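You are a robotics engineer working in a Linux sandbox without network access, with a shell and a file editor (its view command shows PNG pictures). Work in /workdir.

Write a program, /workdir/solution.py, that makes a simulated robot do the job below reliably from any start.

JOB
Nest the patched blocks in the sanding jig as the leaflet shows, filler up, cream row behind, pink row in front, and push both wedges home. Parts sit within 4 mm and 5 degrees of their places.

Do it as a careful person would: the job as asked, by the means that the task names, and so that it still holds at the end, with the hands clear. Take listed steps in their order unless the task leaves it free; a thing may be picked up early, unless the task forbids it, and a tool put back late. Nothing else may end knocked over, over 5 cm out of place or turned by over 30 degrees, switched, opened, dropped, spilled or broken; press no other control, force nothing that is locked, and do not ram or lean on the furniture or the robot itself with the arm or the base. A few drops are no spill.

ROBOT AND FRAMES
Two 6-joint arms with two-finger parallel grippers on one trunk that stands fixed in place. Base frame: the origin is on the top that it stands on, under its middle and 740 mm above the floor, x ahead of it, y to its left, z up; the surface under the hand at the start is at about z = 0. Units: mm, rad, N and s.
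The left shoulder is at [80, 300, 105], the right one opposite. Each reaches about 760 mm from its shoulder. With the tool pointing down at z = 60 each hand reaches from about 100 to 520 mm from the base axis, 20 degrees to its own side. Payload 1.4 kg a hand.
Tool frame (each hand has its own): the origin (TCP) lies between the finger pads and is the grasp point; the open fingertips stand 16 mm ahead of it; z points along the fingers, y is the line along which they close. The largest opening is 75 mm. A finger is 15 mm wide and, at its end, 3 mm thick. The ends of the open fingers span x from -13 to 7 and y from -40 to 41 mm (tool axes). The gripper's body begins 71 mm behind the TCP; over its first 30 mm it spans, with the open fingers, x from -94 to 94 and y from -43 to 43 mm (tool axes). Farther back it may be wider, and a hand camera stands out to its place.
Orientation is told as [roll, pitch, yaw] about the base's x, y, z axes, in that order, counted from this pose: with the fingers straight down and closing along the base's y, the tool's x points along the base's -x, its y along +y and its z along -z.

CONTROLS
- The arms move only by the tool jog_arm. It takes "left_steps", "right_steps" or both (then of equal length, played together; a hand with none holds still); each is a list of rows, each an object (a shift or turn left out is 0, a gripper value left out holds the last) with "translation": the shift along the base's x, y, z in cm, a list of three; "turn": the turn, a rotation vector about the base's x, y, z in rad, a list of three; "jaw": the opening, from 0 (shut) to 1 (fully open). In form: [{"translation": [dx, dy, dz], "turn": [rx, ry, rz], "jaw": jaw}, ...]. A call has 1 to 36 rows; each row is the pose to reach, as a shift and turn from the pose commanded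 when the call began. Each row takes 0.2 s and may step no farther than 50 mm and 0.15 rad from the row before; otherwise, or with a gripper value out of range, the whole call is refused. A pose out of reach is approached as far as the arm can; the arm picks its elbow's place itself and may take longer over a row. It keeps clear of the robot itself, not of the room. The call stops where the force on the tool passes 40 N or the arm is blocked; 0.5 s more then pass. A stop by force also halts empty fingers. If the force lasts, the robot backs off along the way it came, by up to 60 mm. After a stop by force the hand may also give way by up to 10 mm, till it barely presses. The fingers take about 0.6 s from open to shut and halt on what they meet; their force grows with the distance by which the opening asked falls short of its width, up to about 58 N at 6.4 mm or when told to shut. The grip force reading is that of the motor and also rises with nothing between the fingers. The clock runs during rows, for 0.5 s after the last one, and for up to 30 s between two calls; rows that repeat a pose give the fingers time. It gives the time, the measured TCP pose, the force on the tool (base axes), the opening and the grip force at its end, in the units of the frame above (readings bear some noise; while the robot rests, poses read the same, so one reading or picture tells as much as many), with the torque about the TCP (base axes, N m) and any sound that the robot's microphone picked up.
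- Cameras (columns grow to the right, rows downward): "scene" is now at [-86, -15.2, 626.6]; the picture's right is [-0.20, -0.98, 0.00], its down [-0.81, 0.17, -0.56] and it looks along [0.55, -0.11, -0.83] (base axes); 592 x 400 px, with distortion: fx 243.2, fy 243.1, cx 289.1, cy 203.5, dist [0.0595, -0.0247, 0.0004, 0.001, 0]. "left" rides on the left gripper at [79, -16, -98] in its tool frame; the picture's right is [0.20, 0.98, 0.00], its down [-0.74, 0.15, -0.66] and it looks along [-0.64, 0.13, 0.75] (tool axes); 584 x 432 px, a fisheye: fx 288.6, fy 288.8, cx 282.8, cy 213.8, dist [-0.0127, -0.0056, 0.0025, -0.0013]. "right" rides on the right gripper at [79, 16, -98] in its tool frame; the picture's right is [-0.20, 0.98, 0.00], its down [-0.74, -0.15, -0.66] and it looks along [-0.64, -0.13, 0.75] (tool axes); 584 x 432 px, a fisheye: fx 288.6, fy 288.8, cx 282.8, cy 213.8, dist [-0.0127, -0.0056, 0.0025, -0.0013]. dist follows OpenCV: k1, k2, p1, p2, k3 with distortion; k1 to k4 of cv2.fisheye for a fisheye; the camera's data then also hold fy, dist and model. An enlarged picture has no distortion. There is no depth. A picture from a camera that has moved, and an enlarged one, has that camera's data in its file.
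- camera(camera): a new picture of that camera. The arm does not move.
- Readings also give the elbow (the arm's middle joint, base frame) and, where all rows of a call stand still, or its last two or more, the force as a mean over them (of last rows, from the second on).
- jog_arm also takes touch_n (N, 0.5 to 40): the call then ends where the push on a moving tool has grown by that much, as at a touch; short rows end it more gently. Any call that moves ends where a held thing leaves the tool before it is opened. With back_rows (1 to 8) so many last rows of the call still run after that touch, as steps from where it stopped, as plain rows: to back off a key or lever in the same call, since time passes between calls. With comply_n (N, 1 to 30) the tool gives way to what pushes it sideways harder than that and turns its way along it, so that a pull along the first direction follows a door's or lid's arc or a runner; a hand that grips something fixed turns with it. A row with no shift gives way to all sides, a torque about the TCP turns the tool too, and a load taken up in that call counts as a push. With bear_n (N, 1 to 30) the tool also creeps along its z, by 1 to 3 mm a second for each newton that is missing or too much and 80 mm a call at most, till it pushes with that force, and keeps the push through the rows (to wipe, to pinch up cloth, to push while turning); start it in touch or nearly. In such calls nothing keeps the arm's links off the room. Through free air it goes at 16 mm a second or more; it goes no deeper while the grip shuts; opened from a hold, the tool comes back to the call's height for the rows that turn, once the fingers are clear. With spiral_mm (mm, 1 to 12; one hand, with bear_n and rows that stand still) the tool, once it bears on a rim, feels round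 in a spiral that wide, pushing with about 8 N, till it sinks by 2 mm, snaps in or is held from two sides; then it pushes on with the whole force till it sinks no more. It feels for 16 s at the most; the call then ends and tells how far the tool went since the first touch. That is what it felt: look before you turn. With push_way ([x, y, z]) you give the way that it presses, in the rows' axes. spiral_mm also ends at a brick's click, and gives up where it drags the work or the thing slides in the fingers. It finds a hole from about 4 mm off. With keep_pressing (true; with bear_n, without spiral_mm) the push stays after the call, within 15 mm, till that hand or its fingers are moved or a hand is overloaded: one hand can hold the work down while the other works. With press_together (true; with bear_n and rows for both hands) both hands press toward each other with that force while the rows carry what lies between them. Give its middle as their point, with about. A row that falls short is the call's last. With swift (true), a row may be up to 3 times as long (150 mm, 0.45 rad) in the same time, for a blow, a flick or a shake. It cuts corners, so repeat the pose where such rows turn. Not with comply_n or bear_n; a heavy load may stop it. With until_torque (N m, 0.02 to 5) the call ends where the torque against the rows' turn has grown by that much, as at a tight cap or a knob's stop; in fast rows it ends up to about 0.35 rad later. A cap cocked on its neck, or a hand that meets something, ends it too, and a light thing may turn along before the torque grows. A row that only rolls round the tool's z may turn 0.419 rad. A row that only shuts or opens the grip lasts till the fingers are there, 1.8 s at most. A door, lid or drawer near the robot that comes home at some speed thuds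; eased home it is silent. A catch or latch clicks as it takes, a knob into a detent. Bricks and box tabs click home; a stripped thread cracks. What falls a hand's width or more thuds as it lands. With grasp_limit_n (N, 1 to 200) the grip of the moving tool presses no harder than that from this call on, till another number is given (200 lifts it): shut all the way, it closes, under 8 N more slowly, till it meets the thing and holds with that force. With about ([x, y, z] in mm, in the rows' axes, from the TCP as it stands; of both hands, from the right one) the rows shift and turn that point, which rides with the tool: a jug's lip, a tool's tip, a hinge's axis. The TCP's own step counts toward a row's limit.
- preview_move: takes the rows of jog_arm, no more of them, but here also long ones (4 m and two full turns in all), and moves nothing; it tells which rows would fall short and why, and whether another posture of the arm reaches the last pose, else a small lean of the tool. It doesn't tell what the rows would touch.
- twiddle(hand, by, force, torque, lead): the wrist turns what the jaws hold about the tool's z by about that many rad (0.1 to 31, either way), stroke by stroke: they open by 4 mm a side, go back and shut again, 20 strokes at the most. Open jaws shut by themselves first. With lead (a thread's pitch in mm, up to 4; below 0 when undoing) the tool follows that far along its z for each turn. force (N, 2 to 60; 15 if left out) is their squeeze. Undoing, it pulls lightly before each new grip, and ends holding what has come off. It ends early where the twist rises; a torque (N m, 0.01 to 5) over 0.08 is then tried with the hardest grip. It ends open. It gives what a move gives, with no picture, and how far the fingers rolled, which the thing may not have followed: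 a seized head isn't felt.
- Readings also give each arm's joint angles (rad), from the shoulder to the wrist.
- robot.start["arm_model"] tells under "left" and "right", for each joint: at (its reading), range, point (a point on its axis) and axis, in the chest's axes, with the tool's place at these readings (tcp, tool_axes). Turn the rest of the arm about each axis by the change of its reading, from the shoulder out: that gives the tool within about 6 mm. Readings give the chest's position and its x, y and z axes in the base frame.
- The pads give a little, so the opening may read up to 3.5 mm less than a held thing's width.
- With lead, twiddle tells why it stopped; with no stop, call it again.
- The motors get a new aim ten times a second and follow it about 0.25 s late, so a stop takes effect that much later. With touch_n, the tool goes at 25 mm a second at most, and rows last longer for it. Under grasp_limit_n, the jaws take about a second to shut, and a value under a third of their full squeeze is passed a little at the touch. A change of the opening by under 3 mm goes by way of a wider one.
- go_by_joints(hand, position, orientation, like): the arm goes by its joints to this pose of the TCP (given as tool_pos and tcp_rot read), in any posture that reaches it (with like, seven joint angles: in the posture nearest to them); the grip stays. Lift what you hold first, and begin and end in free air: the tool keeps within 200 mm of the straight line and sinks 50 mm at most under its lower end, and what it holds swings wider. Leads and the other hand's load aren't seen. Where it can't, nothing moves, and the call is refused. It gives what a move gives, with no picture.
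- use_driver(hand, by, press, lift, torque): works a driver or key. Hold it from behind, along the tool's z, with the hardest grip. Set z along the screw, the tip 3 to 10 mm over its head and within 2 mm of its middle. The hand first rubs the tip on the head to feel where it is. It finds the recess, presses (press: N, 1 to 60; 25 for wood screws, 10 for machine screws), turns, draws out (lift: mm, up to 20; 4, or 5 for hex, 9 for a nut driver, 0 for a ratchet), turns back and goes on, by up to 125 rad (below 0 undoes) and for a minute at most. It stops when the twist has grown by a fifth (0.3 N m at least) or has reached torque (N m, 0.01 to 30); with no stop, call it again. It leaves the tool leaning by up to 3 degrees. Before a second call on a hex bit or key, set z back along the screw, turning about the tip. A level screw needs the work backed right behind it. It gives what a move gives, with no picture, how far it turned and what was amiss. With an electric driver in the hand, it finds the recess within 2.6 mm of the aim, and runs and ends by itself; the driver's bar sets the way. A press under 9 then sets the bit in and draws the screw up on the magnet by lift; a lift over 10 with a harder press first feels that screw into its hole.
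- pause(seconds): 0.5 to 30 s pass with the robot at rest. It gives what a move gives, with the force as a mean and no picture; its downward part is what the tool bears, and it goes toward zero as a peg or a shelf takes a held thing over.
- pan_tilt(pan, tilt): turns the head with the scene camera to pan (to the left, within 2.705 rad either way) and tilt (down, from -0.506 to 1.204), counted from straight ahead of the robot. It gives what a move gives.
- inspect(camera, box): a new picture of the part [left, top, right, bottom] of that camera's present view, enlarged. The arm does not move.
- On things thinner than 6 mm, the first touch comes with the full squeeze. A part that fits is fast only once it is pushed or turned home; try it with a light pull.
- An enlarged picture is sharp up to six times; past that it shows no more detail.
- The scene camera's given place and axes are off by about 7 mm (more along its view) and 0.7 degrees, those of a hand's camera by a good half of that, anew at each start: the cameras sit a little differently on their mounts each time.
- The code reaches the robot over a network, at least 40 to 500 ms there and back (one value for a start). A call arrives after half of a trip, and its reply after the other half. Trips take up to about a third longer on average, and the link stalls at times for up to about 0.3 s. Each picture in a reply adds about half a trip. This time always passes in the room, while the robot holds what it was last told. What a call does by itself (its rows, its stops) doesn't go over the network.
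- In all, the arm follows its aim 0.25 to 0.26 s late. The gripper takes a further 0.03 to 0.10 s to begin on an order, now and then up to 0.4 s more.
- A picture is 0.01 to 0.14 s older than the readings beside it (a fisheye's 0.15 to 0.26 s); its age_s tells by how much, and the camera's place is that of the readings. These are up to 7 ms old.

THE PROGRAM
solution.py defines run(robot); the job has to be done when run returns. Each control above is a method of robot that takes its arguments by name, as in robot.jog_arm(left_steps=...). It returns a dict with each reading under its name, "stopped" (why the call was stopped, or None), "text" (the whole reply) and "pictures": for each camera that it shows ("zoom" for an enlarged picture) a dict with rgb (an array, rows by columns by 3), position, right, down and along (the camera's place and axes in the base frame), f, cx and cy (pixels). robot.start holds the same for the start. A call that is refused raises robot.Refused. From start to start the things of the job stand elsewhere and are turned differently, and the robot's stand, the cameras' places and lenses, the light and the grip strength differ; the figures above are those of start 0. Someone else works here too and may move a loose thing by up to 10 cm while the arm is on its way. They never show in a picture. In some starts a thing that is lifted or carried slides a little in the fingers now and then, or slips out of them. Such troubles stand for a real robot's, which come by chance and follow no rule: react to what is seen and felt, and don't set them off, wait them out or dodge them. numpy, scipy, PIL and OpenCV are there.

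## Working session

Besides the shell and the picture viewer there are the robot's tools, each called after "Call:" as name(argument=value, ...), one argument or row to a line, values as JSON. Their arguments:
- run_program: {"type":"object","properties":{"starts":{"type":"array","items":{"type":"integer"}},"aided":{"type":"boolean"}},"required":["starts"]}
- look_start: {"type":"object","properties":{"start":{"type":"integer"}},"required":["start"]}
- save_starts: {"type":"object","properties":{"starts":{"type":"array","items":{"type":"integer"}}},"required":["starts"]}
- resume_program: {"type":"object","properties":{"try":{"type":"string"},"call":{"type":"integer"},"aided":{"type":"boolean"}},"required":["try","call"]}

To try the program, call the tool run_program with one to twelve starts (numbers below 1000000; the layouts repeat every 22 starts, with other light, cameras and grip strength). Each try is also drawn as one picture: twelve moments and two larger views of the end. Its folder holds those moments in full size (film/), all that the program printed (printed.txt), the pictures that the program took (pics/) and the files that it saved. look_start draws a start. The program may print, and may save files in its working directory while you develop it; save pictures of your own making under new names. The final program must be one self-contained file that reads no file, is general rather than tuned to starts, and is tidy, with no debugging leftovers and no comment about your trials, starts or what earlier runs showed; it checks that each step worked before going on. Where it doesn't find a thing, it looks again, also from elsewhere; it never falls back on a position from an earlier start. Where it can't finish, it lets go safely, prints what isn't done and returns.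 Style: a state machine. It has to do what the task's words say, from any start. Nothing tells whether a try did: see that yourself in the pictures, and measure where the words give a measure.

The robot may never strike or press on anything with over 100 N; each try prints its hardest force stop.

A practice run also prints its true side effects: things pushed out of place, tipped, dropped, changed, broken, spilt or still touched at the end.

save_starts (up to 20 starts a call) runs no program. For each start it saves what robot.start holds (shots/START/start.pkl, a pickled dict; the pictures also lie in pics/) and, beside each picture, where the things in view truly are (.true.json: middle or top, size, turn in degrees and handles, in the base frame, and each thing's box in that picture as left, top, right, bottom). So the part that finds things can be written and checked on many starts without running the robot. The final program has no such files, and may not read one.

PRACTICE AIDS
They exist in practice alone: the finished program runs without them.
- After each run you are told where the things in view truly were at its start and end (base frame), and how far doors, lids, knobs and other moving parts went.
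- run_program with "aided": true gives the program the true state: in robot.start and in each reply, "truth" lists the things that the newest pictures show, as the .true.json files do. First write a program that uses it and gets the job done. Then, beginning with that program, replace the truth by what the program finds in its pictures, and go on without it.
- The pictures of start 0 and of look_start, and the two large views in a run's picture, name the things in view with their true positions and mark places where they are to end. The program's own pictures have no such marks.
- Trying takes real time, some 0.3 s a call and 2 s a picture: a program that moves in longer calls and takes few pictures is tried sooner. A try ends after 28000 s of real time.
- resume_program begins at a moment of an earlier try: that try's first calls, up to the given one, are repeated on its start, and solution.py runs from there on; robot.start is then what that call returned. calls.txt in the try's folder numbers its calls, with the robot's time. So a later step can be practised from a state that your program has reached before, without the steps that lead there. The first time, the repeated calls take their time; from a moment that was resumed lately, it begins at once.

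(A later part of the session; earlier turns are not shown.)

```bash
cd /workdir; cat tr.py; for s in 15 19; do echo == $s; grep -E "PLAN|TROUBLE" runs/019_start$s/trace.txt | cut -c1-210; done
```

```text
"""tr.py RUN a b [regex] [width]: trace lines of calls a..b"""
import sys,re
a,b=int(sys.argv[2]),int(sys.argv[3]);pat=sys.argv[4] if len(sys.argv)>4 else '.';w=int(sys.argv[5]) if len(sys.argv)>5 else 150;n=0
for l in open(f'/workdir/runs/{sys.argv[1]}/trace.txt'):
    m=re.match(r'\[(\d+)\]',l)
    if m and a<=int(m[1])<=b and re.search(pat,l):
        print(re.sub(r' +',' ',l.rstrip())[:w]);n+=1
        if n>=60: print('...');break
== 15
[30] PLAN None approach left cream [-309.39  239.92   80.62] [-420.  175.   90.] 51.80 [  0.36 430.12  31.78   0.26  -0.    -0.17] [  0.58 333.59  31.78   0.21   0.    -0.17]
[46] PLAN None slide left pink [-247.3   373.89  118.18] [  0.32 606.05  27.29   1.61  -0.52  -0.  ] [  0.34 501.54  27.29   1.59  -0.52  -0.  ] [-300.02  288.92  118.18]
[61] PLAN None slide left pink [-135.32  311.96   94.72] [  0.09 607.21  27.29   1.62  -0.52  -0.  ] [  0.15 506.73  27.29   1.57  -0.52  -0.  ] [-217.52  255.01   94.72]
[76] PLAN None slide left cream [-62.97 265.7   98.78] [ -0.05 623.17  26.1    1.62  -0.7   -0.  ] [  0.06 538.46  26.1    1.51  -0.7   -0.  ] [-161.8   250.44   98.78]
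[91] PLAN None approach left pink [-299.72  287.84  119.4 ] [-350.  210.  120.] 51.80 [  0.38 478.58  31.98   0.92   0.    -0.26] [  0.42 387.49  31.98   0.89   0.    -0.26]
[105] PLAN None approach left pink [-216.28  254.67   94.94] [-420.  280.   60.] 51.80 [  0.19 487.41  32.05   0.68   0.    -0.35] [  0.64 435.28  32.05  -0.37  -0.    -0.35]
[119] PLAN None slide left cream [-147.48  428.91 -107.31] [  0.25 706.01  30.53  -2.     0.96   0.  ] [  0.3  606.09  30.53  -2.05   0.96   0.  ] [-220.99  361.1  -107.31]
[135] PLAN None approach left cream [-219.68  359.03 -107.27] [-245.  210. -150.] 51.80 [  0.3  572.    31.49   0.18  -0.    -0.61] [  0.21 431.36  31.49  -0.47  -0.    -0.61]
[149] PLAN None slide left wedge [ 53.81 296.18 -66.17] [ -0.12 699.57  19.48   1.6   -0.96  -0.  ] [ -0.01 631.5   19.48   1.49  -0.96  -0.  ] [-40.64 306.39 -66.17]
[164] PLAN None slide left wedge [ 52.46 295.91 -66.26] [ -0.12 698.29  19.48   1.6   -0.96  -0.  ] [ -0.01 630.42  19.48   1.49  -0.96  -0.  ] [-41.98 306.26 -66.26]
[180] PLAN None slide left wedge [ 52.49 295.94 -66.26] [ -0.12 698.33  19.48   1.6   -0.96   0.  ] [ -0.01 630.46  19.48   1.49  -0.96  -0.  ] [-41.94 306.29 -66.26]
[196] PLAN None slide left wedge [ 51.46 295.91 -66.24] [ -0.12 697.5   19.48   1.6   -0.96  -0.  ] [ -0.01 629.68  19.48   1.49  -0.96  -0.  ] [-42.98 306.23 -66.24]
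[212] PLAN None slide left wedge [ 51.18 296.11 -66.22] [ -0.12 697.42  19.47   1.6   -0.96  -0.  ] [ -0.01 629.61  19.48   1.49  -0.96  -0.  ] [-43.26 306.4  -66.22]
[228] PLAN None slide left wedge [ 50.61 295.83 -66.02] [ -0.12 696.89  19.48   1.6   -0.96  -0.  ] [ -0.01 628.83  19.48   1.49  -0.96  -0.  ] [-43.86 305.8  -66.02]
[244] PLAN None slide left wedge [ 48.22 295.77 -66.94] [ -0.12 694.56  19.47   1.6   -0.96   0.  ] [ -0.01 631.03  19.48   1.5   -0.96   0.  ] [-41.12 306.65 -66.94]
[260] PLAN None slide left wedge [ 47.69 295.73 -66.84] [ -0.12 694.16  19.48   1.6   -0.96  -0.  ] [ -0.01 630.54  19.48   1.5   -0.96  -0.  ] [-41.67 306.45 -66.84]
[276] PLAN None slide left wedge [ 46.24 295.47 -66.57] [ -0.12 692.97  19.48   1.6   -0.96  -0.  ] [ -0.01 629.08  19.48   1.5   -0.96  -0.  ] [-43.17 305.76 -66.57]
[292] PLAN None slide left wedge [ 44.45 295.6  -66.37] [ -0.12 691.74  19.47   1.61  -0.96  -0.  ] [ -0.01 627.72  19.48   1.5   -0.96  -0.  ] [-45.   305.58 -66.37]
[308] PLAN None slide left wedge [ 43.48 295.44 -66.16] [ -0.11 690.96  19.48   1.61  -0.96   0.  ] [ -0.01 629.93  19.48   1.5   -0.96  -0.  ] [-41.03 304.57 -66.16]
[324] PLAN None slide left wedge [ 42.1  295.39 -66.03] [ -0.11 689.91  19.47   1.61  -0.96  -0.  ] [ -0.01 628.79  19.48   1.5   -0.96   0.  ] [-42.43 304.31 -66.03]
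[340] PLAN None slide left wedge [ 41.59 295.51 -65.95] [ -0.11 689.62  19.48   1.61  -0.96  -0.  ] [ -0.01 625.26  19.48   1.5   -0.96  -0.  ] [-47.93 304.84 -65.95]
[356] PLAN None slide left wedge [ 41.05 295.31 -66.09] [ -0.11 690.04  21.44   1.61  -0.87  -0.  ] [ -0.01 625.89  21.44   1.5   -0.87  -0.  ] [-48.44 304.87 -66.09]
[371] PLAN None slide left wedge [ 41.06 295.31 -66.11] [ -0.11 690.04  21.44   1.61  -0.87  -0.  ] [ -0.01 625.91  21.44   1.5   -0.87  -0.  ] [-48.42 304.89 -66.11]
[387] PLAN None approach left cream [-166.02  251.95  109.51] [-420.   70.  -60.] 51.80 [  0.12 518.16  31.76  -2.13  -0.     0.26] [  0.5  236.33  31.76   0.81   0.     0.26]
[403] PLAN None slide left wedge [-50.81 301.1  -64.97] [ -0.01 652.67  26.1    1.61  -0.7   -0.  ] [  0.05 559.15  26.1    1.55  -0.7   -0.  ] [-136.89  260.91  -64.97]
[418] PLAN None slide left pink [-37.04 414.69 -87.89] [  0.11 697.8   26.48   1.58  -0.96  -0.  ] [  0.12 593.1   26.48   1.57  -0.96  -0.  ] [-105.1   341.43  -87.89]
[433] PLAN None slide left pink [-95.33 347.49 -89.24] [  0.13 673.63  25.34   1.57  -0.79  -0.  ] [  0.11 650.8   25.34   1.58  -0.79   0.  ] [-100.25  328.1   -89.24]
[448] PLAN None slide left pink [-99.66 327.22 -89.62] [  0.14 612.99  32.14   1.54  -0.7   -0.  ] [ -0.01 583.37  32.14   1.69  -0.7   -0.  ] [-54.14 249.57 -89.62]
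[463] PLAN None slide left pink [-55.97 258.64 -89.86] [ -0.   630.35  26.1    1.55  -0.7   -0.  ] [ -0.01 615.9   26.1    1.56  -0.7   -0.  ] [-60.95 249.97 -89.86]
[478] PLAN None slide left wedge [-134.63  257.93  -58.35] [  0.02 566.73  21.02   1.63  -0.35   0.  ] [  0.07 542.35  21.02   1.58  -0.35  -0.  ] [-164.61  257.07  -58.35]
[493] PLAN None slide left pink [-62.63 250.57 -89.01] [ -0.08 607.03  27.29   1.62  -0.52  -0.  ] [ -0.04 580.48  27.29   1.59  -0.52  -0.  ] [-92.63 250.05 -89.01]
[508] PLAN middle bar approach left bar [-270.8   -36.27   93.55] [-47.5  -0.   90. ] 36 [ -0.29 246.92  24.76  -2.     0.     0.26] [ -0.45 466.49  42.76  -1.91  -0.     0.26]
[528] PLAN cream block 1 from the left approach left cream [-132.57 -283.89  -79.52] [-18.   124.65  90.  ] 51.80 [ -1.12 375.22  38.5    2.09  -0.     0.61] [ -0.26 544.12  56.5   -2.1   -0.     0.61]
[545] PLAN cream block 2 from the left approach left cream [-420.02   69.75  -60.53] [-18.    75.35 -90.  ] 51.80 [  0.47 229.36  38.88  -2.31   0.     0.52] [ -0.34 519.93  56.88  -2.01  -0.     0.52]
[560] PLAN cream block 6 from the left approach right cream [  11.34 -383.58 -111.28] [ -18.   -124.65  -90.  ] 51.80 [  0.42 207.22  39.28  -0.    -0.    -0.17] [  0.68 454.4   57.28   0.1    0.    -0.17]
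== 19
[29] PLAN None approach right pink [-221.91 -243.56 -112.35] [-385. -175.  -90.] 51.80 [ -0.13 467.32  31.78  -1.05   0.    -0.17] [ -0.4  324.43  31.78  -0.38   0.    -0.17]
[43] PLAN None approach right pink [-204.84 -396.92  -80.75] [-245. -280. -120.] 51.80 [ -0.26 598.32  31.05  -0.36   0.    -0.7 ] [ -0.2  481.74  31.05  -1.11  -0.    -0.7 ]
[57] PLAN None approach right cream [-143.54 -250.22  -72.15] [-385.  -70.  -30.] 51.80 [ -0.02 520.22  32.05  -0.46  -0.    -0.35] [ -0.25 228.65  32.05   0.51   0.    -0.35]
[71] PLAN None slide right pink [ -66.28 -317.05  100.39] [  0.02 655.14  26.1    1.54  -0.7   -0.  ] [ -0.05 560.84  26.1    1.62  -0.7   -0.  ] [-160.48 -283.49  100.39]
[87] PLAN None slide right wedge [  31.13 -276.63  -97.6 ] [  0.16 703.87  24.48  -2.03   0.87  -0.  ] [  0.08 613.42  24.48  -1.95   0.87  -0.  ] [ -67.99 -263.41  -97.6 ]
[105] PLAN None approach right pink [-146.17 -306.77  129.77] [-420. -315.   90.] 51.80 [ -0.09 558.42  31.81   0.     0.    -0.52] [ -0.59 445.57  31.81  -0.2    0.    -0.52]
[119] PLAN None slide right wedge [ -68.81 -264.05  -98.49] [  0.08 617.55  20.29   1.55  -0.52  -0.  ] [ -0.06 551.37  20.29   1.69  -0.52  -0.  ] [-168.16 -275.39  -98.49]
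[135] PLAN None approach right wedge [-170.25 -278.37  -84.3 ] [-315.  175.  -60.] 54 [ -0.13 557.66  26.81  -0.56   0.    -0.52] [  0.86 209.36  26.81  -1.12   0.    -0.52]
[149] PLAN None slide right cream [ -47.14 -423.21  -91.65] [ -0.09 702.68  26.48   1.57  -0.96  -0.  ] [ -0.1  597.94  26.48   1.58  -0.96  -0.  ] [-115.79 -350.5   -91.65]
[165] PLAN None slide right cream [ -49.19 -420.93  -91.15] [ -0.09 699.64  26.48   1.57  -0.96   0.  ] [ -0.11 594.97  26.48   1.58  -0.96  -0.  ] [-118.48 -348.82  -91.15]
[182] PLAN None slide right cream [ -49.28 -420.7   -91.01] [ -0.09 699.41  26.48   1.57  -0.96  -0.  ] [ -0.11 594.76  26.48   1.59  -0.96  -0.  ] [-118.73 -348.75  -91.01]
[199] PLAN None slide right cream [ -49.37 -420.58  -91.02] [ -0.09 699.26  26.48   1.57  -0.96  -0.  ] [ -0.11 594.61  26.48   1.59  -0.96  -0.  ] [-118.81 -348.63  -91.02]
[216] PLAN None slide right cream [ -49.37 -420.6   -90.99] [ -0.09 699.28  26.48   1.57  -0.96   0.  ] [ -0.11 594.63  26.48   1.59  -0.96   0.  ] [-118.85 -348.68  -90.99]
[233] PLAN None slide right cream [ -51.36 -418.1   -90.12] [ -0.09 697.15  28.44   1.57  -0.87  -0.  ] [ -0.11 592.66  28.44   1.59  -0.87  -0.  ] [-121.92 -347.24  -90.12]
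[250] PLAN None slide right cream [ -51.22 -418.24  -90.12] [ -0.09 697.34  28.44   1.57  -0.87  -0.  ] [ -0.11 592.85  28.44   1.59  -0.87  -0.  ] [-121.79 -347.38  -90.12]
[267] PLAN None slide right cream [ -51.12 -418.38  -90.08] [ -0.09 696.5   26.48   1.57  -0.96   0.  ] [ -0.11 592.01  26.48   1.59  -0.96   0.  ] [-121.73 -347.58  -90.08]
[284] PLAN None slide right cream [ -51.06 -418.31  -90.  ] [ -0.09 697.5   28.44   1.57  -0.87  -0.  ] [ -0.11 593.04  28.44   1.59  -0.87  -0.  ] [-121.77 -347.6   -90.  ]
[301] PLAN None slide right cream [ -51.13 -418.32  -90.11] [ -0.09 697.46  28.44   1.57  -0.87  -0.  ] [ -0.11 592.97  28.44   1.59  -0.87  -0.  ] [-121.7  -347.47  -90.11]
[318] PLAN None slide right cream [ -51.   -418.53  -90.16] [ -0.09 696.68  26.48   1.57  -0.96  -0.  ] [ -0.11 592.18  26.48   1.59  -0.96  -0.  ] [-121.51 -347.62  -90.16]
[335] PLAN None slide right cream [ -51.02 -418.54  -90.19] [ -0.09 696.67  26.48   1.57  -0.96  -0.  ] [ -0.11 592.17  26.48   1.59  -0.96  -0.  ] [-121.49 -347.59  -90.19]
[352] PLAN None slide right cream [ -51.1  -418.52  -90.25] [ -0.09 696.6   26.48   1.57  -0.96  -0.  ] [ -0.11 592.09  26.48   1.59  -0.96  -0.  ] [-121.5  -347.51  -90.25]
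[369] PLAN None slide right cream [ -51.04 -418.65  -90.28] [ -0.09 696.74  26.48   1.57  -0.96  -0.  ] [ -0.11 592.22  26.48   1.59  -0.96  -0.  ] [-121.4  -347.59  -90.28]
[386] PLAN None slide right cream [ -51.59 -418.03  -90.28] [ -0.09 696.94  28.44   1.57  -0.87  -0.  ] [ -0.11 592.42  28.44   1.59  -0.87  -0.  ] [-121.96 -346.98  -90.28]
[403] PLAN None slide right cream [ -51.47 -418.12  -90.25] [ -0.09 697.08  28.44   1.57  -0.87  -0.  ] [ -0.11 592.57  28.44   1.59  -0.87  -0.  ] [-121.88 -347.1   -90.25]
[420] PLAN None slide right cream [ -51.44 -418.17  -90.23] [ -0.09 697.15  28.44   1.57  -0.87  -0.  ] [ -0.11 592.64  28.44   1.59  -0.87  -0.  ] [-121.86 -347.18  -90.23]
[437] PLAN None slide right cream [ -51.41 -418.27  -90.27] [ -0.09 697.24  28.44   1.57  -0.87  -0.  ] [ -0.11 592.72  28.44   1.59  -0.87  -0.  ] [-121.79 -347.23  -90.27]
[454] PLAN None slide right cream [ -51.5  -418.25  -90.36] [ -0.09 697.16  28.44   1.57  -0.87  -0.  ] [ -0.11 592.63  28.44   1.59  -0.87  -0.  ] [-121.76 -347.1   -90.36]
[471] PLAN None slide right cream [ -51.48 -418.35  -90.39] [ -0.09 696.23  26.48   1.57  -0.96  -0.  ] [ -0.11 591.69  26.48   1.59  -0.96  -0.  ] [-121.7  -347.16  -90.39]
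[488] PLAN None slide right cream [ -51.57 -418.17  -90.39] [ -0.09 697.06  28.44   1.57  -0.87  -0.  ] [ -0.11 592.52  28.44   1.59  -0.87  -0.  ] [-121.79 -346.98  -90.39]
[505] PLAN None slide right cream [ -51.57 -418.2   -90.41] [ -0.09 697.07  28.44   1.57  -0.87   0.  ] [ -0.11 592.53  28.44   1.59  -0.87   0.  ] [-121.77 -346.98  -90.41]
[522] PLAN None slide right cream [ -51.48 -418.38  -90.45] [ -0.09 696.24  26.48   1.57  -0.96  -0.  ] [ -0.11 591.69  26.48   1.59  -0.96  -0.  ] [-121.63 -347.11  -90.45]
[539] PLAN None slide right cream [ -51.46 -418.42  -90.49] [ -0.09 696.28  26.48   1.57  -0.96  -0.  ] [ -0.11 591.73  26.48   1.59  -0.96  -0.  ] [-121.56 -347.1   -90.49]
[556] PLAN None slide right cream [ -51.54 -418.44  -90.6 ] [ -0.09 696.25  26.48   1.57  -0.96   0.  ] [ -0.11 591.67  26.48   1.59  -0.96  -0.  ] [-121.51 -347.    -90.6 ]
[573] PLAN None slide right cream [ -51.57 -418.41  -90.66] [ -0.09 696.2   26.48   1.57  -0.96  -0.  ] [ -0.11 591.61  26.48   1.59  -0.96  -0.  ] [-121.45 -346.88  -90.66]
[590] PLAN None slide right cream [ -51.62 -418.29  -90.67] [ -0.09 697.11  28.44   1.57  -0.87  -0.  ] [ -0.11 592.52  28.44   1.59  -0.87  -0.  ] [-121.49 -346.76  -90.67]
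[607] PLAN None slide right cream [ -51.57 -418.4   -90.68] [ -0.09 696.19  26.48   1.57  -0.96  -0.  ] [ -0.11 591.6   26.48   1.59  -0.96  -0.  ] [-121.43 -346.85  -90.68]
[624] PLAN None slide right cream [ -51.57 -418.39  -90.68] [ -0.09 696.18  26.48   1.57  -0.96   0.  ] [ -0.11 591.59  26.48   1.59  -0.96  -0.  ] [-121.44 -346.84  -90.68]
[641] PLAN None slide right cream [ -51.48 -418.5   -90.74] [ -0.09 696.32  26.48   1.57  -0.96  -0.  ] [ -0.11 591.72  26.48   1.59  -0.96  -0.  ] [-121.27 -346.88  -90.74]
[658] PLAN None slide right cream [ -51.48 -418.48  -90.79] [ -0.09 696.3   26.48   1.57  -0.96  -0.  ] [ -0.11 591.69  26.48   1.59  -0.96  -0.  ] [-121.2  -346.79  -90.79]
[675] PLAN None slide right cream [ -51.52 -418.44  -90.81] [ -0.09 696.25  26.48   1.57  -0.96  -0.  ] [ -0.11 591.64  26.48   1.59  -0.96  -0.  ] [-121.22 -346.74  -90.81]
```

```bash
cd /workdir && grep -vE "send|filler|STATE" runs/019_start41/trace.txt | cut -c1-200 | sed -n 1,110p
```

```text
[4] mount left 0.98 [ 3.55 -0.35 -0.31  0.05  0.04  0.02]
[8] mount right 1.00 [-5.62 -0.62  0.58 -0.17  0.03 -0.23]
[12] jig [522.41 -44.94  45.27] 0.75 [  7.62  23.97 -13.17  -1.5   -0.28  -0.74]
[12] leaflet [129.9  -86.36  -5.32] [np.float64(0.82), np.float64(0.7), np.float64(0.4), np.float64(0.44), np.float64(0.4)]
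[21] part bar [-226.33   32.99   90.44] 0.00 0.97 764.00
[21] part bar [-342.77  -17.09  101.86] 0.00 0.94 194.38
[21] part wedge [  82.95  223.09 -116.36] 0.00 1.00 336.80
[21] part wedge [  30.94 -299.57  -97.03] 0.00 0.88 258.26
[21] part cream [-143.6   382.09 -135.  ] 0.00 0.99 477.00
[21] part pink [ 15.85 375.92 -62.75] 0.00 0.99 230.18
[21] part cream [-146.63 -268.35  -73.1 ] 0.00 0.98 219.38
[21] part pink [-120.76  275.14  102.22] 0.00 0.99 188.95
[21] part cream [-36.26 256.11  96.25] 0.00 0.97 201.14
[21] part cream [-272.92  281.63  -66.46] 0.00 0.98 160.61
[21] part cream [ -48.86 -453.24  -92.58] 0.00 0.89 226.68
[21] part pink [ -67.61 -340.55   98.73] 0.00 0.88 225.18
[21] part pink [-241.71  421.68   94.11] 0.00 0.94 152.93
[21] part pink [-226.78 -260.83 -113.42] 0.00 0.88 125.21
[21] part pink [-210.12 -426.15  -82.24] 0.00 0.98 72.14
[21] part None [-363.24 -271.32   90.09] 0.00 0.80 113.73
[21] part None [-363.99 -233.33   91.83] 0.00 0.61 183.56
[23] locate left 0.83 882.63 [ 9.83 -5.2   2.59 -0.93 -2.06  0.82] exp [12.05 11.81  6.73] left [0.36 0.3  0.29 0.06 0.09 0.06]
[27] locate right 0.86 882.17 [ 7.9  -0.93  7.93 -2.33 -3.13  1.44] exp [10.97 11.66  5.61] left [0.58 0.43 0.37 0.05 0.11 0.06]
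[29] locate right 0.75 1090.56 [ 8.27 -9.38  1.22  0.04  0.14  0.01] exp [1.64 2.16 1.34] left [0.44 0.47 0.48 0.1  0.06 0.05]
[31] locate right 0.88 878.62 [ 2.43  1.22 -4.02  0.14 -0.    0.42] exp [2.24 1.59 1.18] left [0.35 0.28 0.17 0.04 0.09 0.06]
[33] locate right 0.90 468.76 [ 9.2  -4.82  1.55  0.13 -0.63 -0.16] exp [3.46 2.65 1.43] left [1.15 1.22 0.65 0.37 0.23 0.05]
[33] part cream [-364.65 -264.55   89.9 ] 0.00 0.94 54.87
[33] redness [-0.08 -0.07 -0.06 -0.06 -0.06 -0.03  0.08  0.08  0.09  0.09  0.1   0.11]
[33] redness [-0.08 -0.07 -0.06 -0.06 -0.06 -0.03  0.08  0.08  0.09  0.09  0.1   0.11]
[33] PLAN None approach right pink [-226.78 -260.83 -113.42] [-385. -175.  -90.] 51.80 [ -0.17 493.83  31.98  -1.02   0.    -0.26] [ -0.42 341.79  31.98  -0.36   0.    -0.26]
[35] locate right 0.61 551.70 [ 5.96 -8.92 -1.45  1.02  0.01 -0.34] exp [1.59 1.84 1.64] left [0.43 0.3  0.31 0.11 0.09 0.08]
[35] track pink [-228.73 -256.39 -113.36] [-4.54  1.74  0.06] 0.65 107.11
[37] locate right 0.73 520.69 [ 7.13 -9.57 -3.    0.68  0.31 -0.2 ] exp [1.52 1.79 1.55] left [0.38 0.28 0.29 0.13 0.07 0.06]
[37] track pink [-228.46 -257.93 -113.39] [ 1.29 -0.89 -0.03] 0.65 120.70
[42] held 0.98 [ 0.65 -0.11 -4.32 -0.28  0.64 -0.15] [ 1.    0.19 -3.45 -0.3   0.73  0.17]
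[44] held 0.96 [-0.05 -0.04  0.06  0.03 -0.15 -0.04] [ 0.95  0.14 -3.38 -0.26  0.58  0.13]
[44] locate right 0.86 438.28 [-1.4  -6.24 -1.2  -0.35  0.32 -0.38] exp [1.83 1.41 1.04] left [0.4  0.52 0.64 0.16 0.1  0.08]
[49] locate right 0.78 425.16 [-0.17 -3.82 -1.42  0.21  0.16 -0.46] exp [1.2  1.13 0.8 ] left [0.4  0.55 0.58 0.16 0.08 0.09]
[49] track pink [-388.79 -177.63  -90.33] [ 0.3  -4.17 -0.11] 0.60 120.70
[49] TROUBLE the pink block doesn't lie where it was put
[62] track bar [-226.33   33.     90.44] [-0.01  0.01 -0.  ] 0.97 764.00
[62] track bar [-342.76  -17.08  101.86] [0.01 0.01 0.  ] 0.94 194.38
[62] track wedge [  82.96  223.11 -116.37] [-0.    0.02 -0.  ] 1.00 336.80
[62] track wedge [  30.95 -299.55  -97.05] [-0.01  0.03 -0.01] 0.87 258.27
[62] track cream [-143.6   382.09 -135.  ] [0. 0. 0.] 0.99 477.00
[62] track pink [ 15.85 375.93 -62.74] [-0.    0.    0.01] 0.99 230.18
[62] track cream [-146.77 -268.35  -73.33] [-0.1  -0.1  -0.23] 0.94 219.35
[62] track pink [-120.76  275.14  102.22] [ 0. -0.  0.] 0.99 188.95
[62] track cream [-36.26 256.12  96.23] [-0.    0.   -0.02] 0.97 201.14
[62] track cream [-272.91  281.61  -66.5 ] [ 0.02 -0.01 -0.04] 0.99 160.01
[62] track cream [ -48.86 -453.45  -92.72] [ 0.16 -0.15 -0.15] 0.92 226.71
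[62] track pink [ -67.62 -340.57   98.65] [ 0.01 -0.02 -0.08] 0.88 225.19
[62] track pink [-241.71  421.68   94.11] [-0.  0. -0.] 0.95 152.93
[62] track pink [-209.89 -426.13  -81.69] [0.15 0.18 0.55] 0.96 72.19
[62] track cream [-363.24 -270.8    90.13] [ 5.43 -3.4   0.23] 0.77 113.74
[62] track pink [-387.07 -181.38  -89.9 ] [ 4.18 -5.58  0.33] 0.77 228.37
[62] redness [-0.08 -0.07 -0.06 -0.06 -0.06 -0.03  0.08  0.08  0.09  0.09  0.1   0.11]
[62] redness [-0.08 -0.07 -0.06 -0.06 -0.06 -0.03  0.08  0.08  0.09  0.09  0.1   0.11]
[62] PLAN None approach right pink [-209.89 -426.13  -81.69] [-420.  -70.   -0.] 51.80 [ -0.3  638.12  30.49  -0.34  -0.    -0.79] [ -0.44 232.14  30.49   1.23  -0.    -0.79]
[64] locate right 0.61 113.63 [  0.91 -11.09   4.07  -0.68  -0.03  -0.6 ] exp [1.44 1.8  1.87] left [1.75 1.24 1.4  0.29 0.31 0.29]
[64] track pink [-219.42 -426.01  -82.6 ] [-6.79 -6.69 -0.91] 0.37 119.41
[64] TROUBLE the pink block is not where it was
[77] track bar [-226.33   32.99   90.44] [ 0. -0.  0.] 0.97 764.00
[77] track bar [-342.76  -17.08  101.86] [0. 0. 0.] 0.94 194.38
[77] track wedge [  82.95  223.1  -116.36] [-0.   -0.01  0.  ] 1.00 336.80
[77] track wedge [  30.95 -299.57  -97.06] [ 0.01 -0.01 -0.01] 0.87 258.28
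[77] track cream [-143.6   382.09 -135.  ] [ 0.  0. -0.] 0.99 477.00
[77] track pink [ 15.85 375.93 -62.74] [ 0.  0. -0.] 0.99 230.18
[77] track cream [-146.83 -268.33  -73.44] [-0.06 -0.02 -0.11] 0.93 219.34
[77] track pink [-120.76  275.14  102.22] [-0.  0.  0.] 0.99 188.95
[77] track cream [-36.26 256.11  96.24] [ 0.   -0.    0.01] 0.97 201.14
[77] track cream [-272.91  281.62  -66.5 ] [-0.  0. -0.] 0.98 160.01
[77] track cream [ -48.86 -453.46  -92.72] [ 0.   -0.    0.01] 0.92 226.71
[77] track pink [ -67.61 -340.56   98.65] [-0.01  0.01  0.01] 0.88 225.19
[77] track pink [-241.71  421.68   94.11] [ 0. -0.  0.] 0.95 152.93
[77] track cream [-363.23 -271.84   90.06] [ 0.75 -0.72 -0.07] 0.78 113.71
[77] track pink [-387.11 -181.03  -89.87] [-0.28  0.22  0.02] 0.75 228.40
[77] part pink [-210.1  -426.16  -82.24] 0.00 0.98 72.14
[77] redness [-0.08 -0.07 -0.06 -0.06 -0.06 -0.03  0.08  0.09  0.09  0.09  0.1   0.11]
[77] redness [-0.08 -0.07 -0.06 -0.06 -0.06 -0.03  0.08  0.09  0.09  0.09  0.1   0.11]
[77] PLAN None approach right pink [-210.1  -426.16  -82.24] [-420.  -70.   -0.] 51.80 [ -0.3  638.08  30.49  -0.35  -0.    -0.79] [ -0.44 232.14  30.49   1.23  -0.    -0.79]
[79] locate right 0.60 113.88 [  0.95 -11.16   4.25  -0.68  -0.03  -0.61] exp [1.43 1.8  1.87] left [1.75 1.24 1.42 0.29 0.31 0.29]
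[79] track pink [-219.41 -425.86  -82.68] [-6.76 -6.4  -0.44] 0.36 119.57
[79] TROUBLE the pink block is not where it was
[92] track bar [-226.33   33.     90.44] [-0. -0.  0.] 0.97 764.00
[92] track bar [-342.75  -17.09  101.86] [ 0. -0.  0.] 0.94 194.38
[92] track wedge [  82.96  223.11 -116.37] [-0.    0.01 -0.  ] 1.00 336.80
[92] track wedge [  30.95 -299.56  -97.06] [-0.  0. -0.] 0.87 258.29
[92] track cream [-143.6   382.09 -135.  ] [ 0. -0. -0.] 0.99 477.00
[92] track pink [ 15.86 375.92 -62.74] [0. 0. 0.] 0.99 230.18
[92] track cream [-146.84 -268.33  -73.48] [-0.01 -0.01 -0.04] 0.92 219.34
[92] track pink [-120.76  275.15  102.22] [-0.  0. -0.] 0.99 188.95
[92] track cream [-36.26 256.12  96.24] [-0.01  0.01 -0.  ] 0.97 201.14
[92] track cream [-272.91  281.62  -66.5 ] [ 0.  0. -0.] 0.98 160.01
[92] track cream [ -48.86 -453.42  -92.7 ] [-0.03  0.03  0.02] 0.91 226.71
[92] track pink [ -67.63 -340.55   98.63] [-0.02 -0.01 -0.02] 0.88 225.19
[92] track pink [-241.71  421.68   94.11] [0. 0. 0.] 0.95 152.93
[92] track cream [-363.21 -272.61   90.03] [ 0.56 -0.53 -0.03] 0.75 113.68
[92] track pink [-387.11 -181.02  -89.86] [-0.01  0.01  0.01] 0.75 228.40
[92] part pink [-210.09 -426.16  -82.21] 0.00 0.98 72.14
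[92] redness [-0.08 -0.07 -0.06 -0.06 -0.06 -0.03  0.08  0.09  0.09  0.09  0.1   0.11]
[92] redness [-0.08 -0.07 -0.06 -0.06 -0.06 -0.03  0.08  0.09  0.09  0.09  0.1   0.11]
[92] PLAN None approach right pink [-210.09 -426.16  -82.21] [-420.  -70.   -0.] 51.80 [ -0.3  638.09  30.49  -0.35  -0.    -0.79] [ -0.44 232.14  30.49   1.23  -0.    -0.79]
[94] locate right 0.60 113.90 [  1.01 -11.2    4.4   -0.67  -0.03  -0.61] exp [1.43 1.81 1.87] left [1.74 1.23 1.43 0.3  0.31 0.29]
[94] track pink [-220.95 -427.57  -86.99] [-6.64 -8.71 -4.78] 0.34 119.09
[94] TROUBLE the pink block is not where it was
[107] track bar [-226.33   33.     90.44] [ 0.  0. -0.] 0.97 764.00
[107] track bar [-342.76  -17.08  101.86] [-0. -0. -0.] 0.94 194.38
[107] track wedge [  82.95  223.1  -116.36] [-0.   -0.02  0.  ] 1.00 336.80
[107] track wedge [  30.96 -299.55  -97.07] [-0.    0.01 -0.02] 0.87 258.30
```

```bash
cd /workdir && grep -h " jig \[" runs/01[5-9]_*/trace.txt | cut -c1-120; python3 tr.py 019_start19 149 183 "send|locate|track cream \[ ?-4|track cream \[ ?-5" 190
```

```text
[12] jig [476.38 -39.05  -0.58] 1.00 [-5.99  7.58  4.97 -0.36 -0.16 -0.38]
[12] jig [464.26 -85.91  -0.32] 0.99 [-19.64   6.8   11.14  -0.3   -0.54  -0.55]
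[12] jig [515.27  65.5  -44.89] 0.99 [-14.16   7.78  16.03  -0.43   0.    -0.24]
[12] jig [509.5  -33.2   45.03] 0.99 [-0.11  6.22  2.82 -0.36  0.08 -0.18]
[12] jig [463.75 163.25  -0.23] 0.99 [-20.96   1.1    4.    -0.19  -0.88  -0.43]
[12] jig [ 489.19 -143.     -0.02] 1.00 [10.36 -3.4  -2.1   0.14  0.38  0.26]
[12] jig [ 422.78 -271.9    -0.45] 0.99 [-13.08  17.07   8.54  -0.41  -0.36  -0.32]
[12] jig [475.91 -49.99  -0.22] 1.00 [ 1.72 -3.16  7.25  0.29  0.37  0.12]
[12] jig [473.04 266.69   0.16] 1.00 [-5.53 -0.56  3.13  0.02 -0.17 -0.08]
[12] jig [485.93  65.18   1.04] 0.99 [ 1.23 -4.31  4.6   0.32  0.23  0.2 ]
[12] jig [ 493.43 -138.45    0.96] 1.00 [ 6.1  -3.26  1.74  0.22  0.33  0.17]
[12] jig [515.27  65.52 -44.89] 0.99 [-14.16   7.73  16.04  -0.43   0.    -0.23]
[12] jig [526.2   55.36 -45.38] 0.99 [-1.81  4.12  6.54 -0.23  0.16 -0.09]
[12] jig [469.56  65.52  -0.94] 0.99 [-8.15 11.87  3.47 -0.64 -0.32 -0.58]
[12] jig [ 466.67 -234.92   -0.23] 1.00 [-7.89  6.86  3.71 -0.18 -0.35 -0.25]
[12] jig [ 489.19 -142.98   -0.02] 1.00 [10.35 -3.42 -2.09  0.14  0.38  0.27]
[12] jig [468.05 -46.84  -0.29] 1.00 [-12.69  -6.01   2.71   0.44  -0.62   0.26]
[12] jig [469.51 162.44  -0.01] 0.99 [-14.53   0.68  -3.78   0.01  -0.99  -0.12]
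[12] jig [491.34  64.26   0.4 ] 0.99 [ 5.89 -4.99 -7.41  0.36 -0.11  0.38]
[12] jig [473.04 266.68   0.16] 1.00 [-5.53 -0.54  3.13  0.02 -0.17 -0.08]
[12] jig [485.93  65.18   1.04] 0.99 [ 1.23 -4.34  4.59  0.32  0.23  0.2 ]
[12] jig [463.55 256.47   0.93] 0.99 [ -8.02 -11.09  -0.42   0.61  -0.46   0.35]
[12] jig [515.33  65.56 -44.89] 0.99 [-14.1    7.76  16.04  -0.43   0.    -0.23]
[12] jig [526.2   55.36 -45.38] 0.99 [-1.82  4.12  6.53 -0.23  0.16 -0.09]
[12] jig [498.44  81.4    1.59] 0.99 [13.85  2.93 -2.82 -0.11  0.5   0.2 ]
[12] jig [483.61 -32.05  -0.01] 1.00 [ 1.69  8.81 -1.59 -0.45 -0.07 -0.32]
[12] jig [509.49 -33.21  45.02] 0.99 [-0.12  6.23  2.82 -0.36  0.08 -0.18]
[12] jig [ 489.18 -143.01   -0.02] 1.00 [10.35 -3.41 -2.1   0.14  0.38  0.26]
[12] jig [468.07 -46.83  -0.29] 1.00 [-12.68  -6.02   2.7    0.44  -0.62   0.26]
[12] jig [469.51 162.45  -0.02] 0.99 [-14.53   0.7   -3.78   0.01  -0.99  -0.12]
[12] jig [491.34  64.26   0.4 ] 0.99 [ 5.88 -5.01 -7.4   0.36 -0.11  0.38]
[12] jig [526.58  54.96 -45.4 ] 0.89 [-1.75  4.04  6.21 -0.24  0.13 -0.11]
[12] jig [515.23  65.49 -44.89] 0.99 [-14.2    7.73  16.01  -0.43   0.    -0.23]
[12] jig [526.19  55.36 -45.38] 0.99 [-1.84  4.15  6.52 -0.23  0.16 -0.09]
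[12] jig [509.49 -33.21  45.02] 0.99 [-0.12  6.23  2.8  -0.36  0.08 -0.18]
[12] jig [474.01 -42.14   1.68] 1.00 [-11.09  -9.16   4.69   0.68  -0.44   0.53]
[12] jig [476.5  -46.79  -0.08] 0.99 [-5.29 -3.65  5.79  0.3  -0.1   0.17]
[12] jig [473.02 -97.29  -0.77] 1.00 [-15.36   6.79  10.55  -0.28  -0.36  -0.5 ]
[12] jig [517.72  59.07 -45.24] 0.99 [-5.63  2.17  2.38 -0.19 -0.24  0.05]
[12] jig [530.4   57.99 -44.48] 0.98 [10.32 -1.75 -2.51  0.25  0.32  0.11]
[12] jig [522.41 -44.94  45.27] 0.75 [  7.62  23.97 -13.17  -1.5   -0.28  -0.74]
[12] jig [491.34  64.26   0.4 ] 0.99 [ 5.88 -5.   -7.41  0.36 -0.11  0.38]
[149] locate right 0.87 1114.33 [-0.53 -0.21 -0.34 0.04 -0.18 0.06] exp [0.97 1.03 0.69] left [0.17 0.23 0.17 0.03 0.04 0.04]
[150] send right 22 0 {} None [-0.07 -1.29 2.38 0.22 0.17 -0.32] [-0.9, 0.0, 1.0] 0.00
[151] locate right 0.86 13.10 [-0.01 0.02 0.03 0.01 0.01 0. ] exp [1.02 1.02 0.74] left [1.51 1.51 1.05 0.25 0.3 0.3 ]
[151] track cream [ -47.16 -423.48 -91.97] [ 0.18 -0.21 -0.32] 0.92 124.90
[152] send right 11 None {'touch_n': 12.0} None [ 6.37 -0.79 13.54 -0.25 -2.55 0.06] [0.6, 0.1, 3.2] 0.00
[153] send right 16 None {'touch_n': 12.0} None [-0.56 -0.53 -3.79 -0.26 0.43 0.13] [3.5, -0.1, -0.9] 0.00
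[154] send right 7 None {} None [ 0.6 0.44 -1.94 -0.01 -0.11 -0.06] [1.1, 0.5, -2.7] 0.00
[155] send right 36 0.00 {} None [-0.28 0.98 -0.72 0.35 0.09 0.5 ] [1.7, 2.0, -1.5] 0.00
[156] send right 2 0.00 {} None [-0.88 0.09 0.12 0.33 0.12 0.43] [-1.6, -2.0, 1.5] 0.00
[166] send right 36 0 {} None [-0.72 -0.15 2.04 -0.01 0.13 -0.03] [1.4, -0.3, 0.9] 0.00
[167] send right 3 0 {} None [-0.8 -0.25 1.92 -0.01 0.13 -0.14] [1.1, 0.1, 1.6] 0.00
[168] locate right 0.87 14.10 [-0.09 0.15 0.22 0.07 0.06 0.01] exp [1.02 1.02 0.74] left [1.51 1.5 1.04 0.25 0.3 0.3 ]
[168] track cream [ -50.81 -422.19 -91.61] [-0.25 -2.03 -0.46] 0.91 124.90
[169] send right 11 None {'touch_n': 12.0} None [ 5.18 0.14 13.47 -0.13 -2.51 0.21] [0.0, -0.3, 3.3] 0.00
[170] send right 16 None {'touch_n': 12.0} None [-0.84 0.04 -3.17 -0.15 0.31 0.22] [1.6, 0.0, -0.5] 0.00
[171] send right 7 None {} None [ 0.6 -0.06 -2.44 -0.12 -0.1 -0. ] [1.3, 0.1, -2.1] 0.00
[172] send right 36 0.00 {} None [-0.59 0.64 -0.82 0.64 0.2 0.35] [-2.4, -3.0, 1.4] 0.00
[173] send right 2 0.00 {} None [ 0.02 0.19 -1.08 0.27 -0.08 0.16] [-1.8, -2.3, 0.7] 0.00
[183] send right 36 0 {} None [-0.8 0.96 1.98 0.26 -0.07 -0.33] [-0.2, -0.3, 2.2] 0.00
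```

```bash
cd /workdir && python3 tr.py 019_start15 338 378 "send|locate|track wedge \[ ?-?[0-9]{2}\.[0-9]+ +(29|30)" 170 | grep -v " 0.00 {}"; python3 tr.py 019_start15 418 424 "send|locate|track pink" 170; for s in 16 38 37; do echo == $s; grep -E "PLAN None slide|TROUBLE" runs/019_start$s/trace.txt | tr -s ' '| cut -c1-180; done
```

```text
[341] send left 36 0 {} None [-0.67 0.34 1. 0.09 0.15 -0.01] [-5.5, 0.7, 0.9] 0.00
[342] send left 1 0 {} None [-0.67 0.34 1.1 0.09 0.15 -0.01] [-3.0, 0.2, 0.9] 0.00
[343] locate left 0.94 44.20 [-0.09 -1.18 -0.18 -0. 0.01 -0.09] exp [0.94 0.94 0.75] left [0.67 0.61 1.15 0.3 0.32 0.19]
[343] track wedge [ 42.2 294.98 -66.3 ] [ 0.07 -0.81 -0.35] 0.87 96.50
[344] send left 11 None {'touch_n': 12.0} None [ 5.78 -0.54 13.18 -0.2 -2.59 0.12] [-2.6, 0.0, 2.5] 0.00
[345] send left 15 None {'touch_n': 12.0} None [-0.54 0.08 -1.98 -0.12 0.15 0.24] [3.4, -0.1, -0.2] 0.00
[346] send left 9 None {} None [ 0.49 0.05 -2.5 0.05 -0.17 -0.05] [-0.5, -0.1, -2.1] 0.00
[357] send left 36 0 {} None [-1.23 -0.22 -0.79 0.16 0.68 -0.17] [-4.7, 0.6, -0.2] 0.00
[358] locate left 0.98 93.70 [-0.26 -0.27 0.25 -0.03 0.07 -0.09] exp [0.93 0.94 0.73] left [0.53 0.45 0.7 0.25 0.25 0.13]
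[358] track wedge [ 41.86 295.03 -66.02] [ 0.37 -0.77 0.07] 0.94 91.90
[359] send left 11 None {'touch_n': 12.0} None [ 5.66 0.02 13. -0.28 -2.26 -0.09] [-1.2, 0.3, 3.3] 0.00
[360] send left 15 None {'touch_n': 12.0} None [ 0.1 0.49 -3.08 0.07 0.46 0.45] [4.8, -0.5, -0.3] 0.00
[361] send left 7 None {} None [ 1.59 -0.25 -2.8 -0. -0.06 0.06] [-0.9, -0.5, -1.6] 0.00
[372] send left 36 0 {} None [-0.83 -0.46 1.68 0.03 0.29 -0.4 ] [-2.6, 0.5, 2.2] 0.00
[373] send left 1 0 {} None [-0.83 -0.36 1.58 0.03 0.29 -0.4 ] [-1.8, 0.2, 0.7] 0.00
[374] locate left 0.97 90.41 [ 0.02 0.28 0.28 -0. 0.07 -0.08] exp [0.93 0.93 0.71] left [0.53 0.46 0.67 0.24 0.25 0.12]
[374] track wedge [ 42.37 295.08 -66.69] [ 0.76 -1.08 -0.58] 0.89 94.00
[375] send left 11 None {'touch_n': 12.0} None [ 7.29 -0.77 12.33 -0.27 -2.55 -0.04] [-2.6, -0.2, 2.0] 0.00
[376] send left 15 None {'touch_n': 12.0} None [ 8.57 -3.08 12.33 -0.8 -3.3 -0.12] [5.3, -1.2, 2.3] 0.00
[377] send left 10 None {} None [-0.02 0.75 -3.1 -0.17 0.06 0.11] [-0.2, -0.2, 0.0] 0.00
[418] track pink [ 5.55 -260.2 -106.78] [-0. -0. -0.01] 1.00 322.06
[418] track pink [-219.91 -421.84 -67.22] [0. 0. 0.] 0.99 292.42
[418] track pink [-37.04 414.69 -87.89] [0.02 0. 0.05] 0.98 211.02
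[418] track pink [-235.1 -310.52 -105.9 ] [ 0. -0. 0.] 0.96 223.66
[418] track pink [-349.74 208.91 119.41] [-0. 0. 0.] 0.96 173.93
[418] track pink [-419.74 279.2 59.93] [-0.01 -0. 0. ] 0.97 168.76
[419] send left 35 0 {} None [-1.68 -0.79 -0.21 0.05 0.67 -0.39] [-4.4, -1.9, 0.3] 0.10
[420] locate left 0.74 46.60 [-0.2 0.21 0.1 0.03 0.05 -0. ] exp [0.93 0.93 0.68] left [1.02 0.91 0.94 0.28 0.28 0.25]
[420] track pink [-36.14 415.03 -87.87] [ 0.87 -0.39 0.02] 0.98 93.70
[421] send left 11 None {'touch_n': 12.0} None [ 5.82 1.2 13.24 0.29 -2.2 -0.21] [-1.1, 0.4, 4.3] 0.10
[422] send left 16 None {'touch_n': 12.0} None [ 9.96 0.84 13.27 -0.23 -3.6 0.32] [5.3, 0.2, 2.2] 0.10
[423] send left 10 None {} None [-0.22 0.33 -3.38 -0. 0. 0.06] [0.5, 0.1, -2.0] 0.10
[424] send left 30 0.10 {} None [ 1.29 0.51 -1.54 -0.14 -0.23 0.01] [-2.2, 1.1, 0.9] 0.10
== 16
[46] PLAN None slide left pink [-248.61 403.55 116.43] [ 0.32 645.62 26.1 1.61 -0.7 -0. ] [ 0.34 541.6 26.1 1.59 -0.7 -0. ] [-303.91 320.23 116.43]
[75] PLAN None slide left cream [-60.96 290.68 105.68] [ -0.03 657.73 26.1 1.61 -0.7 0. ] [ 0.05 566.88 26.1 1.52 -0.7 0. ] [-157.24 263.65 105.68]
[79] TROUBLE the cream block is not where it was
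[90] PLAN None slide left cream [-60.96 290.69 105.67] [ -0.02 659.86 26.1 -1.54 0.7 0. ] [ 0.07 569.7 26.1 -1.63 0.7 0. ] [-157.24 263.68 105.67]
[93] TROUBLE the cream block is not where it was
[104] PLAN None slide left cream [ -8.01 272.24 101.89] [ -0.1 678.32 32.34 1.6 -0.79 0. ] [ -0.02 587.32 32.34 1.52 -0.79 0. ] [-105.87 251.64 101.89]
[136] PLAN None slide left wedge [ 52.6 235.46 -63.8 ] [ -0.27 681.93 25.34 1.67 -0.79 -0. ] [ -0.12 669.12 25.34 1.52 -0.79 -0. ] [-13.27 310.69 -63.8 ]
[151] PLAN None slide left wedge [-12.66 310.26 -62.02] [ -0.07 701.22 24.48 1.61 -0.87 -0. ] [ 0.01 610.88 24.48 1.53 -0.87 -0. ] [-110.11 287.81 -62.02]
[166] PLAN None slide left wedge [-108.85 287.89 -60.19] [ 0.01 620.44 20.29 1.62 -0.52 -0. ] [ 0.11 533.36 20.29 1.52 -0.52 -0. ] [-205.53 262.33 -60.19]
[209] PLAN None slide left cream [-131.51 440.85 -104.21] [ 0.19 729.92 21.36 -1.54 1.13 -0. ] [ 0.32 676.15 21.36 -1.66 1.13 -0. ] [-231.5 439.48 -104.21]
[211] TROUBLE the cream block is not where it was
[223] PLAN None slide left cream [-131.54 440.78 -104.35] [ 0.24 704.23 26.48 1.56 -0.96 0. ] [ 0.23 599.29 26.48 1.57 -0.96 -0. ] [-180.56 353.62 -104.35]
[238] PLAN None slide left cream [-175.65 357.04 -104.22] [ 0.16 628.59 26.1 1.63 -0.7 -0. ] [ 0.3 572.4 26.1 1.48 -0.7 -0. ] [-275.64 355.68 -104.22]
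[253] PLAN None slide left pink [ 6.66 426.57 -166.16] [ 0.09 752.71 20.57 1.98 -1.22 0. ] [ 0.21 692.43 20.57 1.86 -1.22 0. ] [ -93.32 428.6 -166.16]
[268] PLAN None slide left pink [ -85.97 430.6 -165.85] [ 0.17 723.1 24.49 -1.57 1.05 -0. ] [ 0.16 618.42 24.49 -1.56 1.05 -0. ] [-137.25 344.75 -165.85]
[284] PLAN None slide left pink [-137.83 351.46 -167.22] [ 0.19 655.19 26.1 1.54 -0.7 0. ] [ 0.12 584.31 26.1 1.62 -0.7 0. ] [-140.93 271.52 -167.22]
== 38
[46] PLAN None slide left pink [-248.54 403.34 116.53] [ 0.33 644.37 26.1 1.61 -0.7 -0. ] [ 0.35 540.22 26.1 1.59 -0.7 -0. ] [-303.7 319.92 116.53]
[75] PLAN None slide left cream [-60.87 290.51 105.68] [ -0.03 658.18 26.1 1.61 -0.7 -0. ] [ 0.06 566.91 26.1 1.52 -0.7 -0. ] [-157.15 263.48 105.68]
[90] PLAN None slide left wedge [ 52.88 234.91 -63.8 ] [ -0.26 683.45 25.34 1.67 -0.79 -0. ] [ -0.11 669.85 25.34 1.52 -0.79 -0. ] [-12.99 310.16 -63.8 ]
[106] PLAN None slide left wedge [-11.96 309.01 -62.06] [ -0.05 675.08 23.34 1.6 -0.79 -0. ] [ 0.07 603.23 23.34 1.48 -0.79 -0. ] [-111.89 312.61 -62.06]
[138] PLAN None slide left wedge [-11.67 309.02 -62.14] [ -0.06 701.74 24.48 1.61 -0.87 -0. ] [ 0.02 611. 24.48 1.53 -0.87 -0. ] [-109.16 286.76 -62.14]
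[153] PLAN None slide left wedge [-107.25 284.54 -57.59] [ 0.01 619.58 20.29 1.62 -0.52 -0. ] [ 0.14 546.95 20.29 1.49 -0.52 -0. ] [-207.16 280.34 -57.59]
[196] PLAN None slide left cream [-131.37 440.62 -104.21] [ 0.19 728.34 29.49 2.05 -1.05 0. ] [ 0.32 673.27 29.49 1.92 -1.05 0. ] [-231.36 439.24 -104.21]
[226] PLAN None slide left cream [-230.41 443.08 -104.55] [ 0.35 690.25 31.48 1.58 -0.87 -0. ] [ 0.36 585.57 31.48 1.57 -0.87 -0. ] [-279.72 356.08 -104.55]
[242] PLAN None slide left pink [ 6.75 426.36 -166.19] [ 0.1 752.55 20.57 1.98 -1.22 0. ] [ 0.22 691.74 20.57 1.86 -1.22 0. ] [ -93.23 428.44 -166.19]
[272] PLAN None slide left pink [ -81.28 430.64 -167.34] [ 0.17 725.49 24.49 -1.57 1.05 -0. ] [ 0.16 620.7 24.49 -1.56 1.05 -0. ] [-134.78 346.15 -167.34]
[274] TROUBLE the pink block is not where it was
[285] PLAN None slide left pink [ -81.28 430.64 -167.35] [ 0.17 725.87 24.49 2.01 -1.05 -0. ] [ 0.16 621.1 24.49 2.02 -1.05 -0. ] [-134.79 346.16 -167.35]
[300] PLAN None slide left pink [-130.12 359.5 -166.24] [ 0.19 659.33 33.1 1.54 -0.7 0. ] [ 0.16 593.22 33.1 1.58 -0.7 -0. ] [-148.29 297.09 -166.24]
[315] PLAN None slide left wedge [-202.55 274.74 -42.57] [ 0.14 549.28 28.02 1.61 -0.35 -0. ] [ 0.18 493.41 28.02 1.57 -0.35 0. ] [-248.97 245.24 -42.57]
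[330] PLAN None slide left pink [-144.92 296.82 -163.18] [ 0.16 603.87 27.29 1.54 -0.52 -0. ] [ 0.11 549.3 27.29 1.58 -0.52 -0. ] [-157.46 243.27 -163.18]
== 37
[48] PLAN None slide left pink [-247.19 373.58 118.32] [ 0.31 608.43 27.29 1.61 -0.52 -0. ] [ 0.32 503.81 27.29 1.59 -0.52 -0. ] [-299.7 288.48 118.32]
[64] PLAN None slide left pink [-135.2 311.7 94.76] [ 0.08 610.6 27.29 1.62 -0.52 -0. ] [ 0.13 509.87 27.29 1.57 -0.52 -0. ] [-217.36 254.68 94.76]
[80] PLAN None slide left cream [-62.87 265.45 98.76] [ -0.06 627.19 26.1 1.62 -0.7 -0. ] [ 0.04 542.1 26.1 1.51 -0.7 -0. ] [-161.71 250.22 98.76]
[124] PLAN None slide left cream [-147.42 428.54 -107.41] [ 0.24 708.77 30.53 -2. 0.96 -0. ] [ 0.29 608.68 30.53 -2.05 0.96 -0. ] [-221.03 360.86 -107.41]
[156] PLAN None slide left wedge [ 53.93 295.57 -66.14] [ -0.13 703.68 19.47 1.6 -0.96 -0. ] [ -0.02 635.16 19.48 1.5 -0.96 -0. ] [-40.52 305.74 -66.14]
[172] PLAN None slide left wedge [ 52.29 295.53 -66.25] [ -0.13 702.3 19.47 1.6 -0.96 -0. ] [ -0.02 634.03 19.48 1.49 -0.96 -0. ] [-42.15 305.86 -66.25]
[189] PLAN None slide left wedge [ 51.39 295.34 -66.09] [ -0.13 701.54 19.48 1.6 -0.96 -0. ] [ -0.02 633.11 19.48 1.49 -0.96 -0. ] [-43.08 305.42 -66.09]
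[206] PLAN None slide left wedge [ 49.1 295.39 -65.77] [ -0.13 699.9 19.48 1.6 -0.96 -0. ] [ -0.03 634.45 19.48 1.5 -0.96 -0. ] [-40.45 304.44 -65.77]
[223] PLAN None slide left wedge [ 46.98 295.22 -65.76] [ -0.13 698.13 19.48 1.6 -0.96 -0. ] [ -0.02 632.79 19.48 1.5 -0.96 -0. ] [-42.56 304.25 -65.76]
[240] PLAN None slide left wedge [ 45.97 295. -65.74] [ -0.13 697.19 19.48 1.6 -0.96 -0. ] [ -0.02 628.66 19.48 1.49 -0.96 -0. ] [-48.56 304.5 -65.74]
[257] PLAN None slide left wedge [ 45.49 294.99 -65.63] [ -0.13 696.86 19.48 1.6 -0.96 -0. ] [ -0.02 628.21 19.48 1.49 -0.96 -0. ] [-49.05 304.3 -65.63]
[274] PLAN None slide left wedge [ 42.43 294.98 -64.97] [ -0.12 694.73 19.47 1.6 -0.96 0. ] [ -0.02 628.7 19.48 1.5 -0.96 0. ] [-47.23 302.78 -64.97]
[291] PLAN None slide left wedge [ 41.42 294.71 -64.89] [ -0.12 693.81 19.48 1.6 -0.96 -0. ] [ -0.02 627.72 19.48 1.5 -0.96 -0. ] [-48.25 302.38 -64.89]
[308] PLAN None slide left wedge [ 39.25 294.7 -64.28] [ -0.12 693.38 21.44 1.6 -0.87 -0. ] [ -0.02 626.69 21.44 1.5 -0.87 -0. ] [-50.5 301.43 -64.28]
[341] PLAN None slide left wedge [-52.86 299.07 -62.22] [ -0.03 653.72 26.1 1.61 -0.7 -0. ] [ 0.07 566.18 26.1 1.51 -0.7 -0. ] [-150.38 276.96 -62.22]
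[357] PLAN None slide left pink [-36.99 414.25 -87.79] [ 0.1 701.06 26.48 1.58 -0.96 0. ] [ 0.11 596.29 26.48 1.57 -0.96 0. ] [-104.92 340.86 -87.79]
[373] PLAN None slide left pink [-64.79 381.45 -88.23] [ 0.07 709.16 30.53 1.61 -0.96 -0. ] [ 0.19 642.55 30.53 1.49 -0.96 -0. ] [-164.74 378.36 -88.23]
[403] PLAN None slide left pink [-162.27 377.62 -86.61] [ 0.21 659.11 26.1 1.58 -0.7 0. ] [ 0.24 555.65 26.1 1.55 -0.7 0. ] [-228.69 302.85 -86.61]
```

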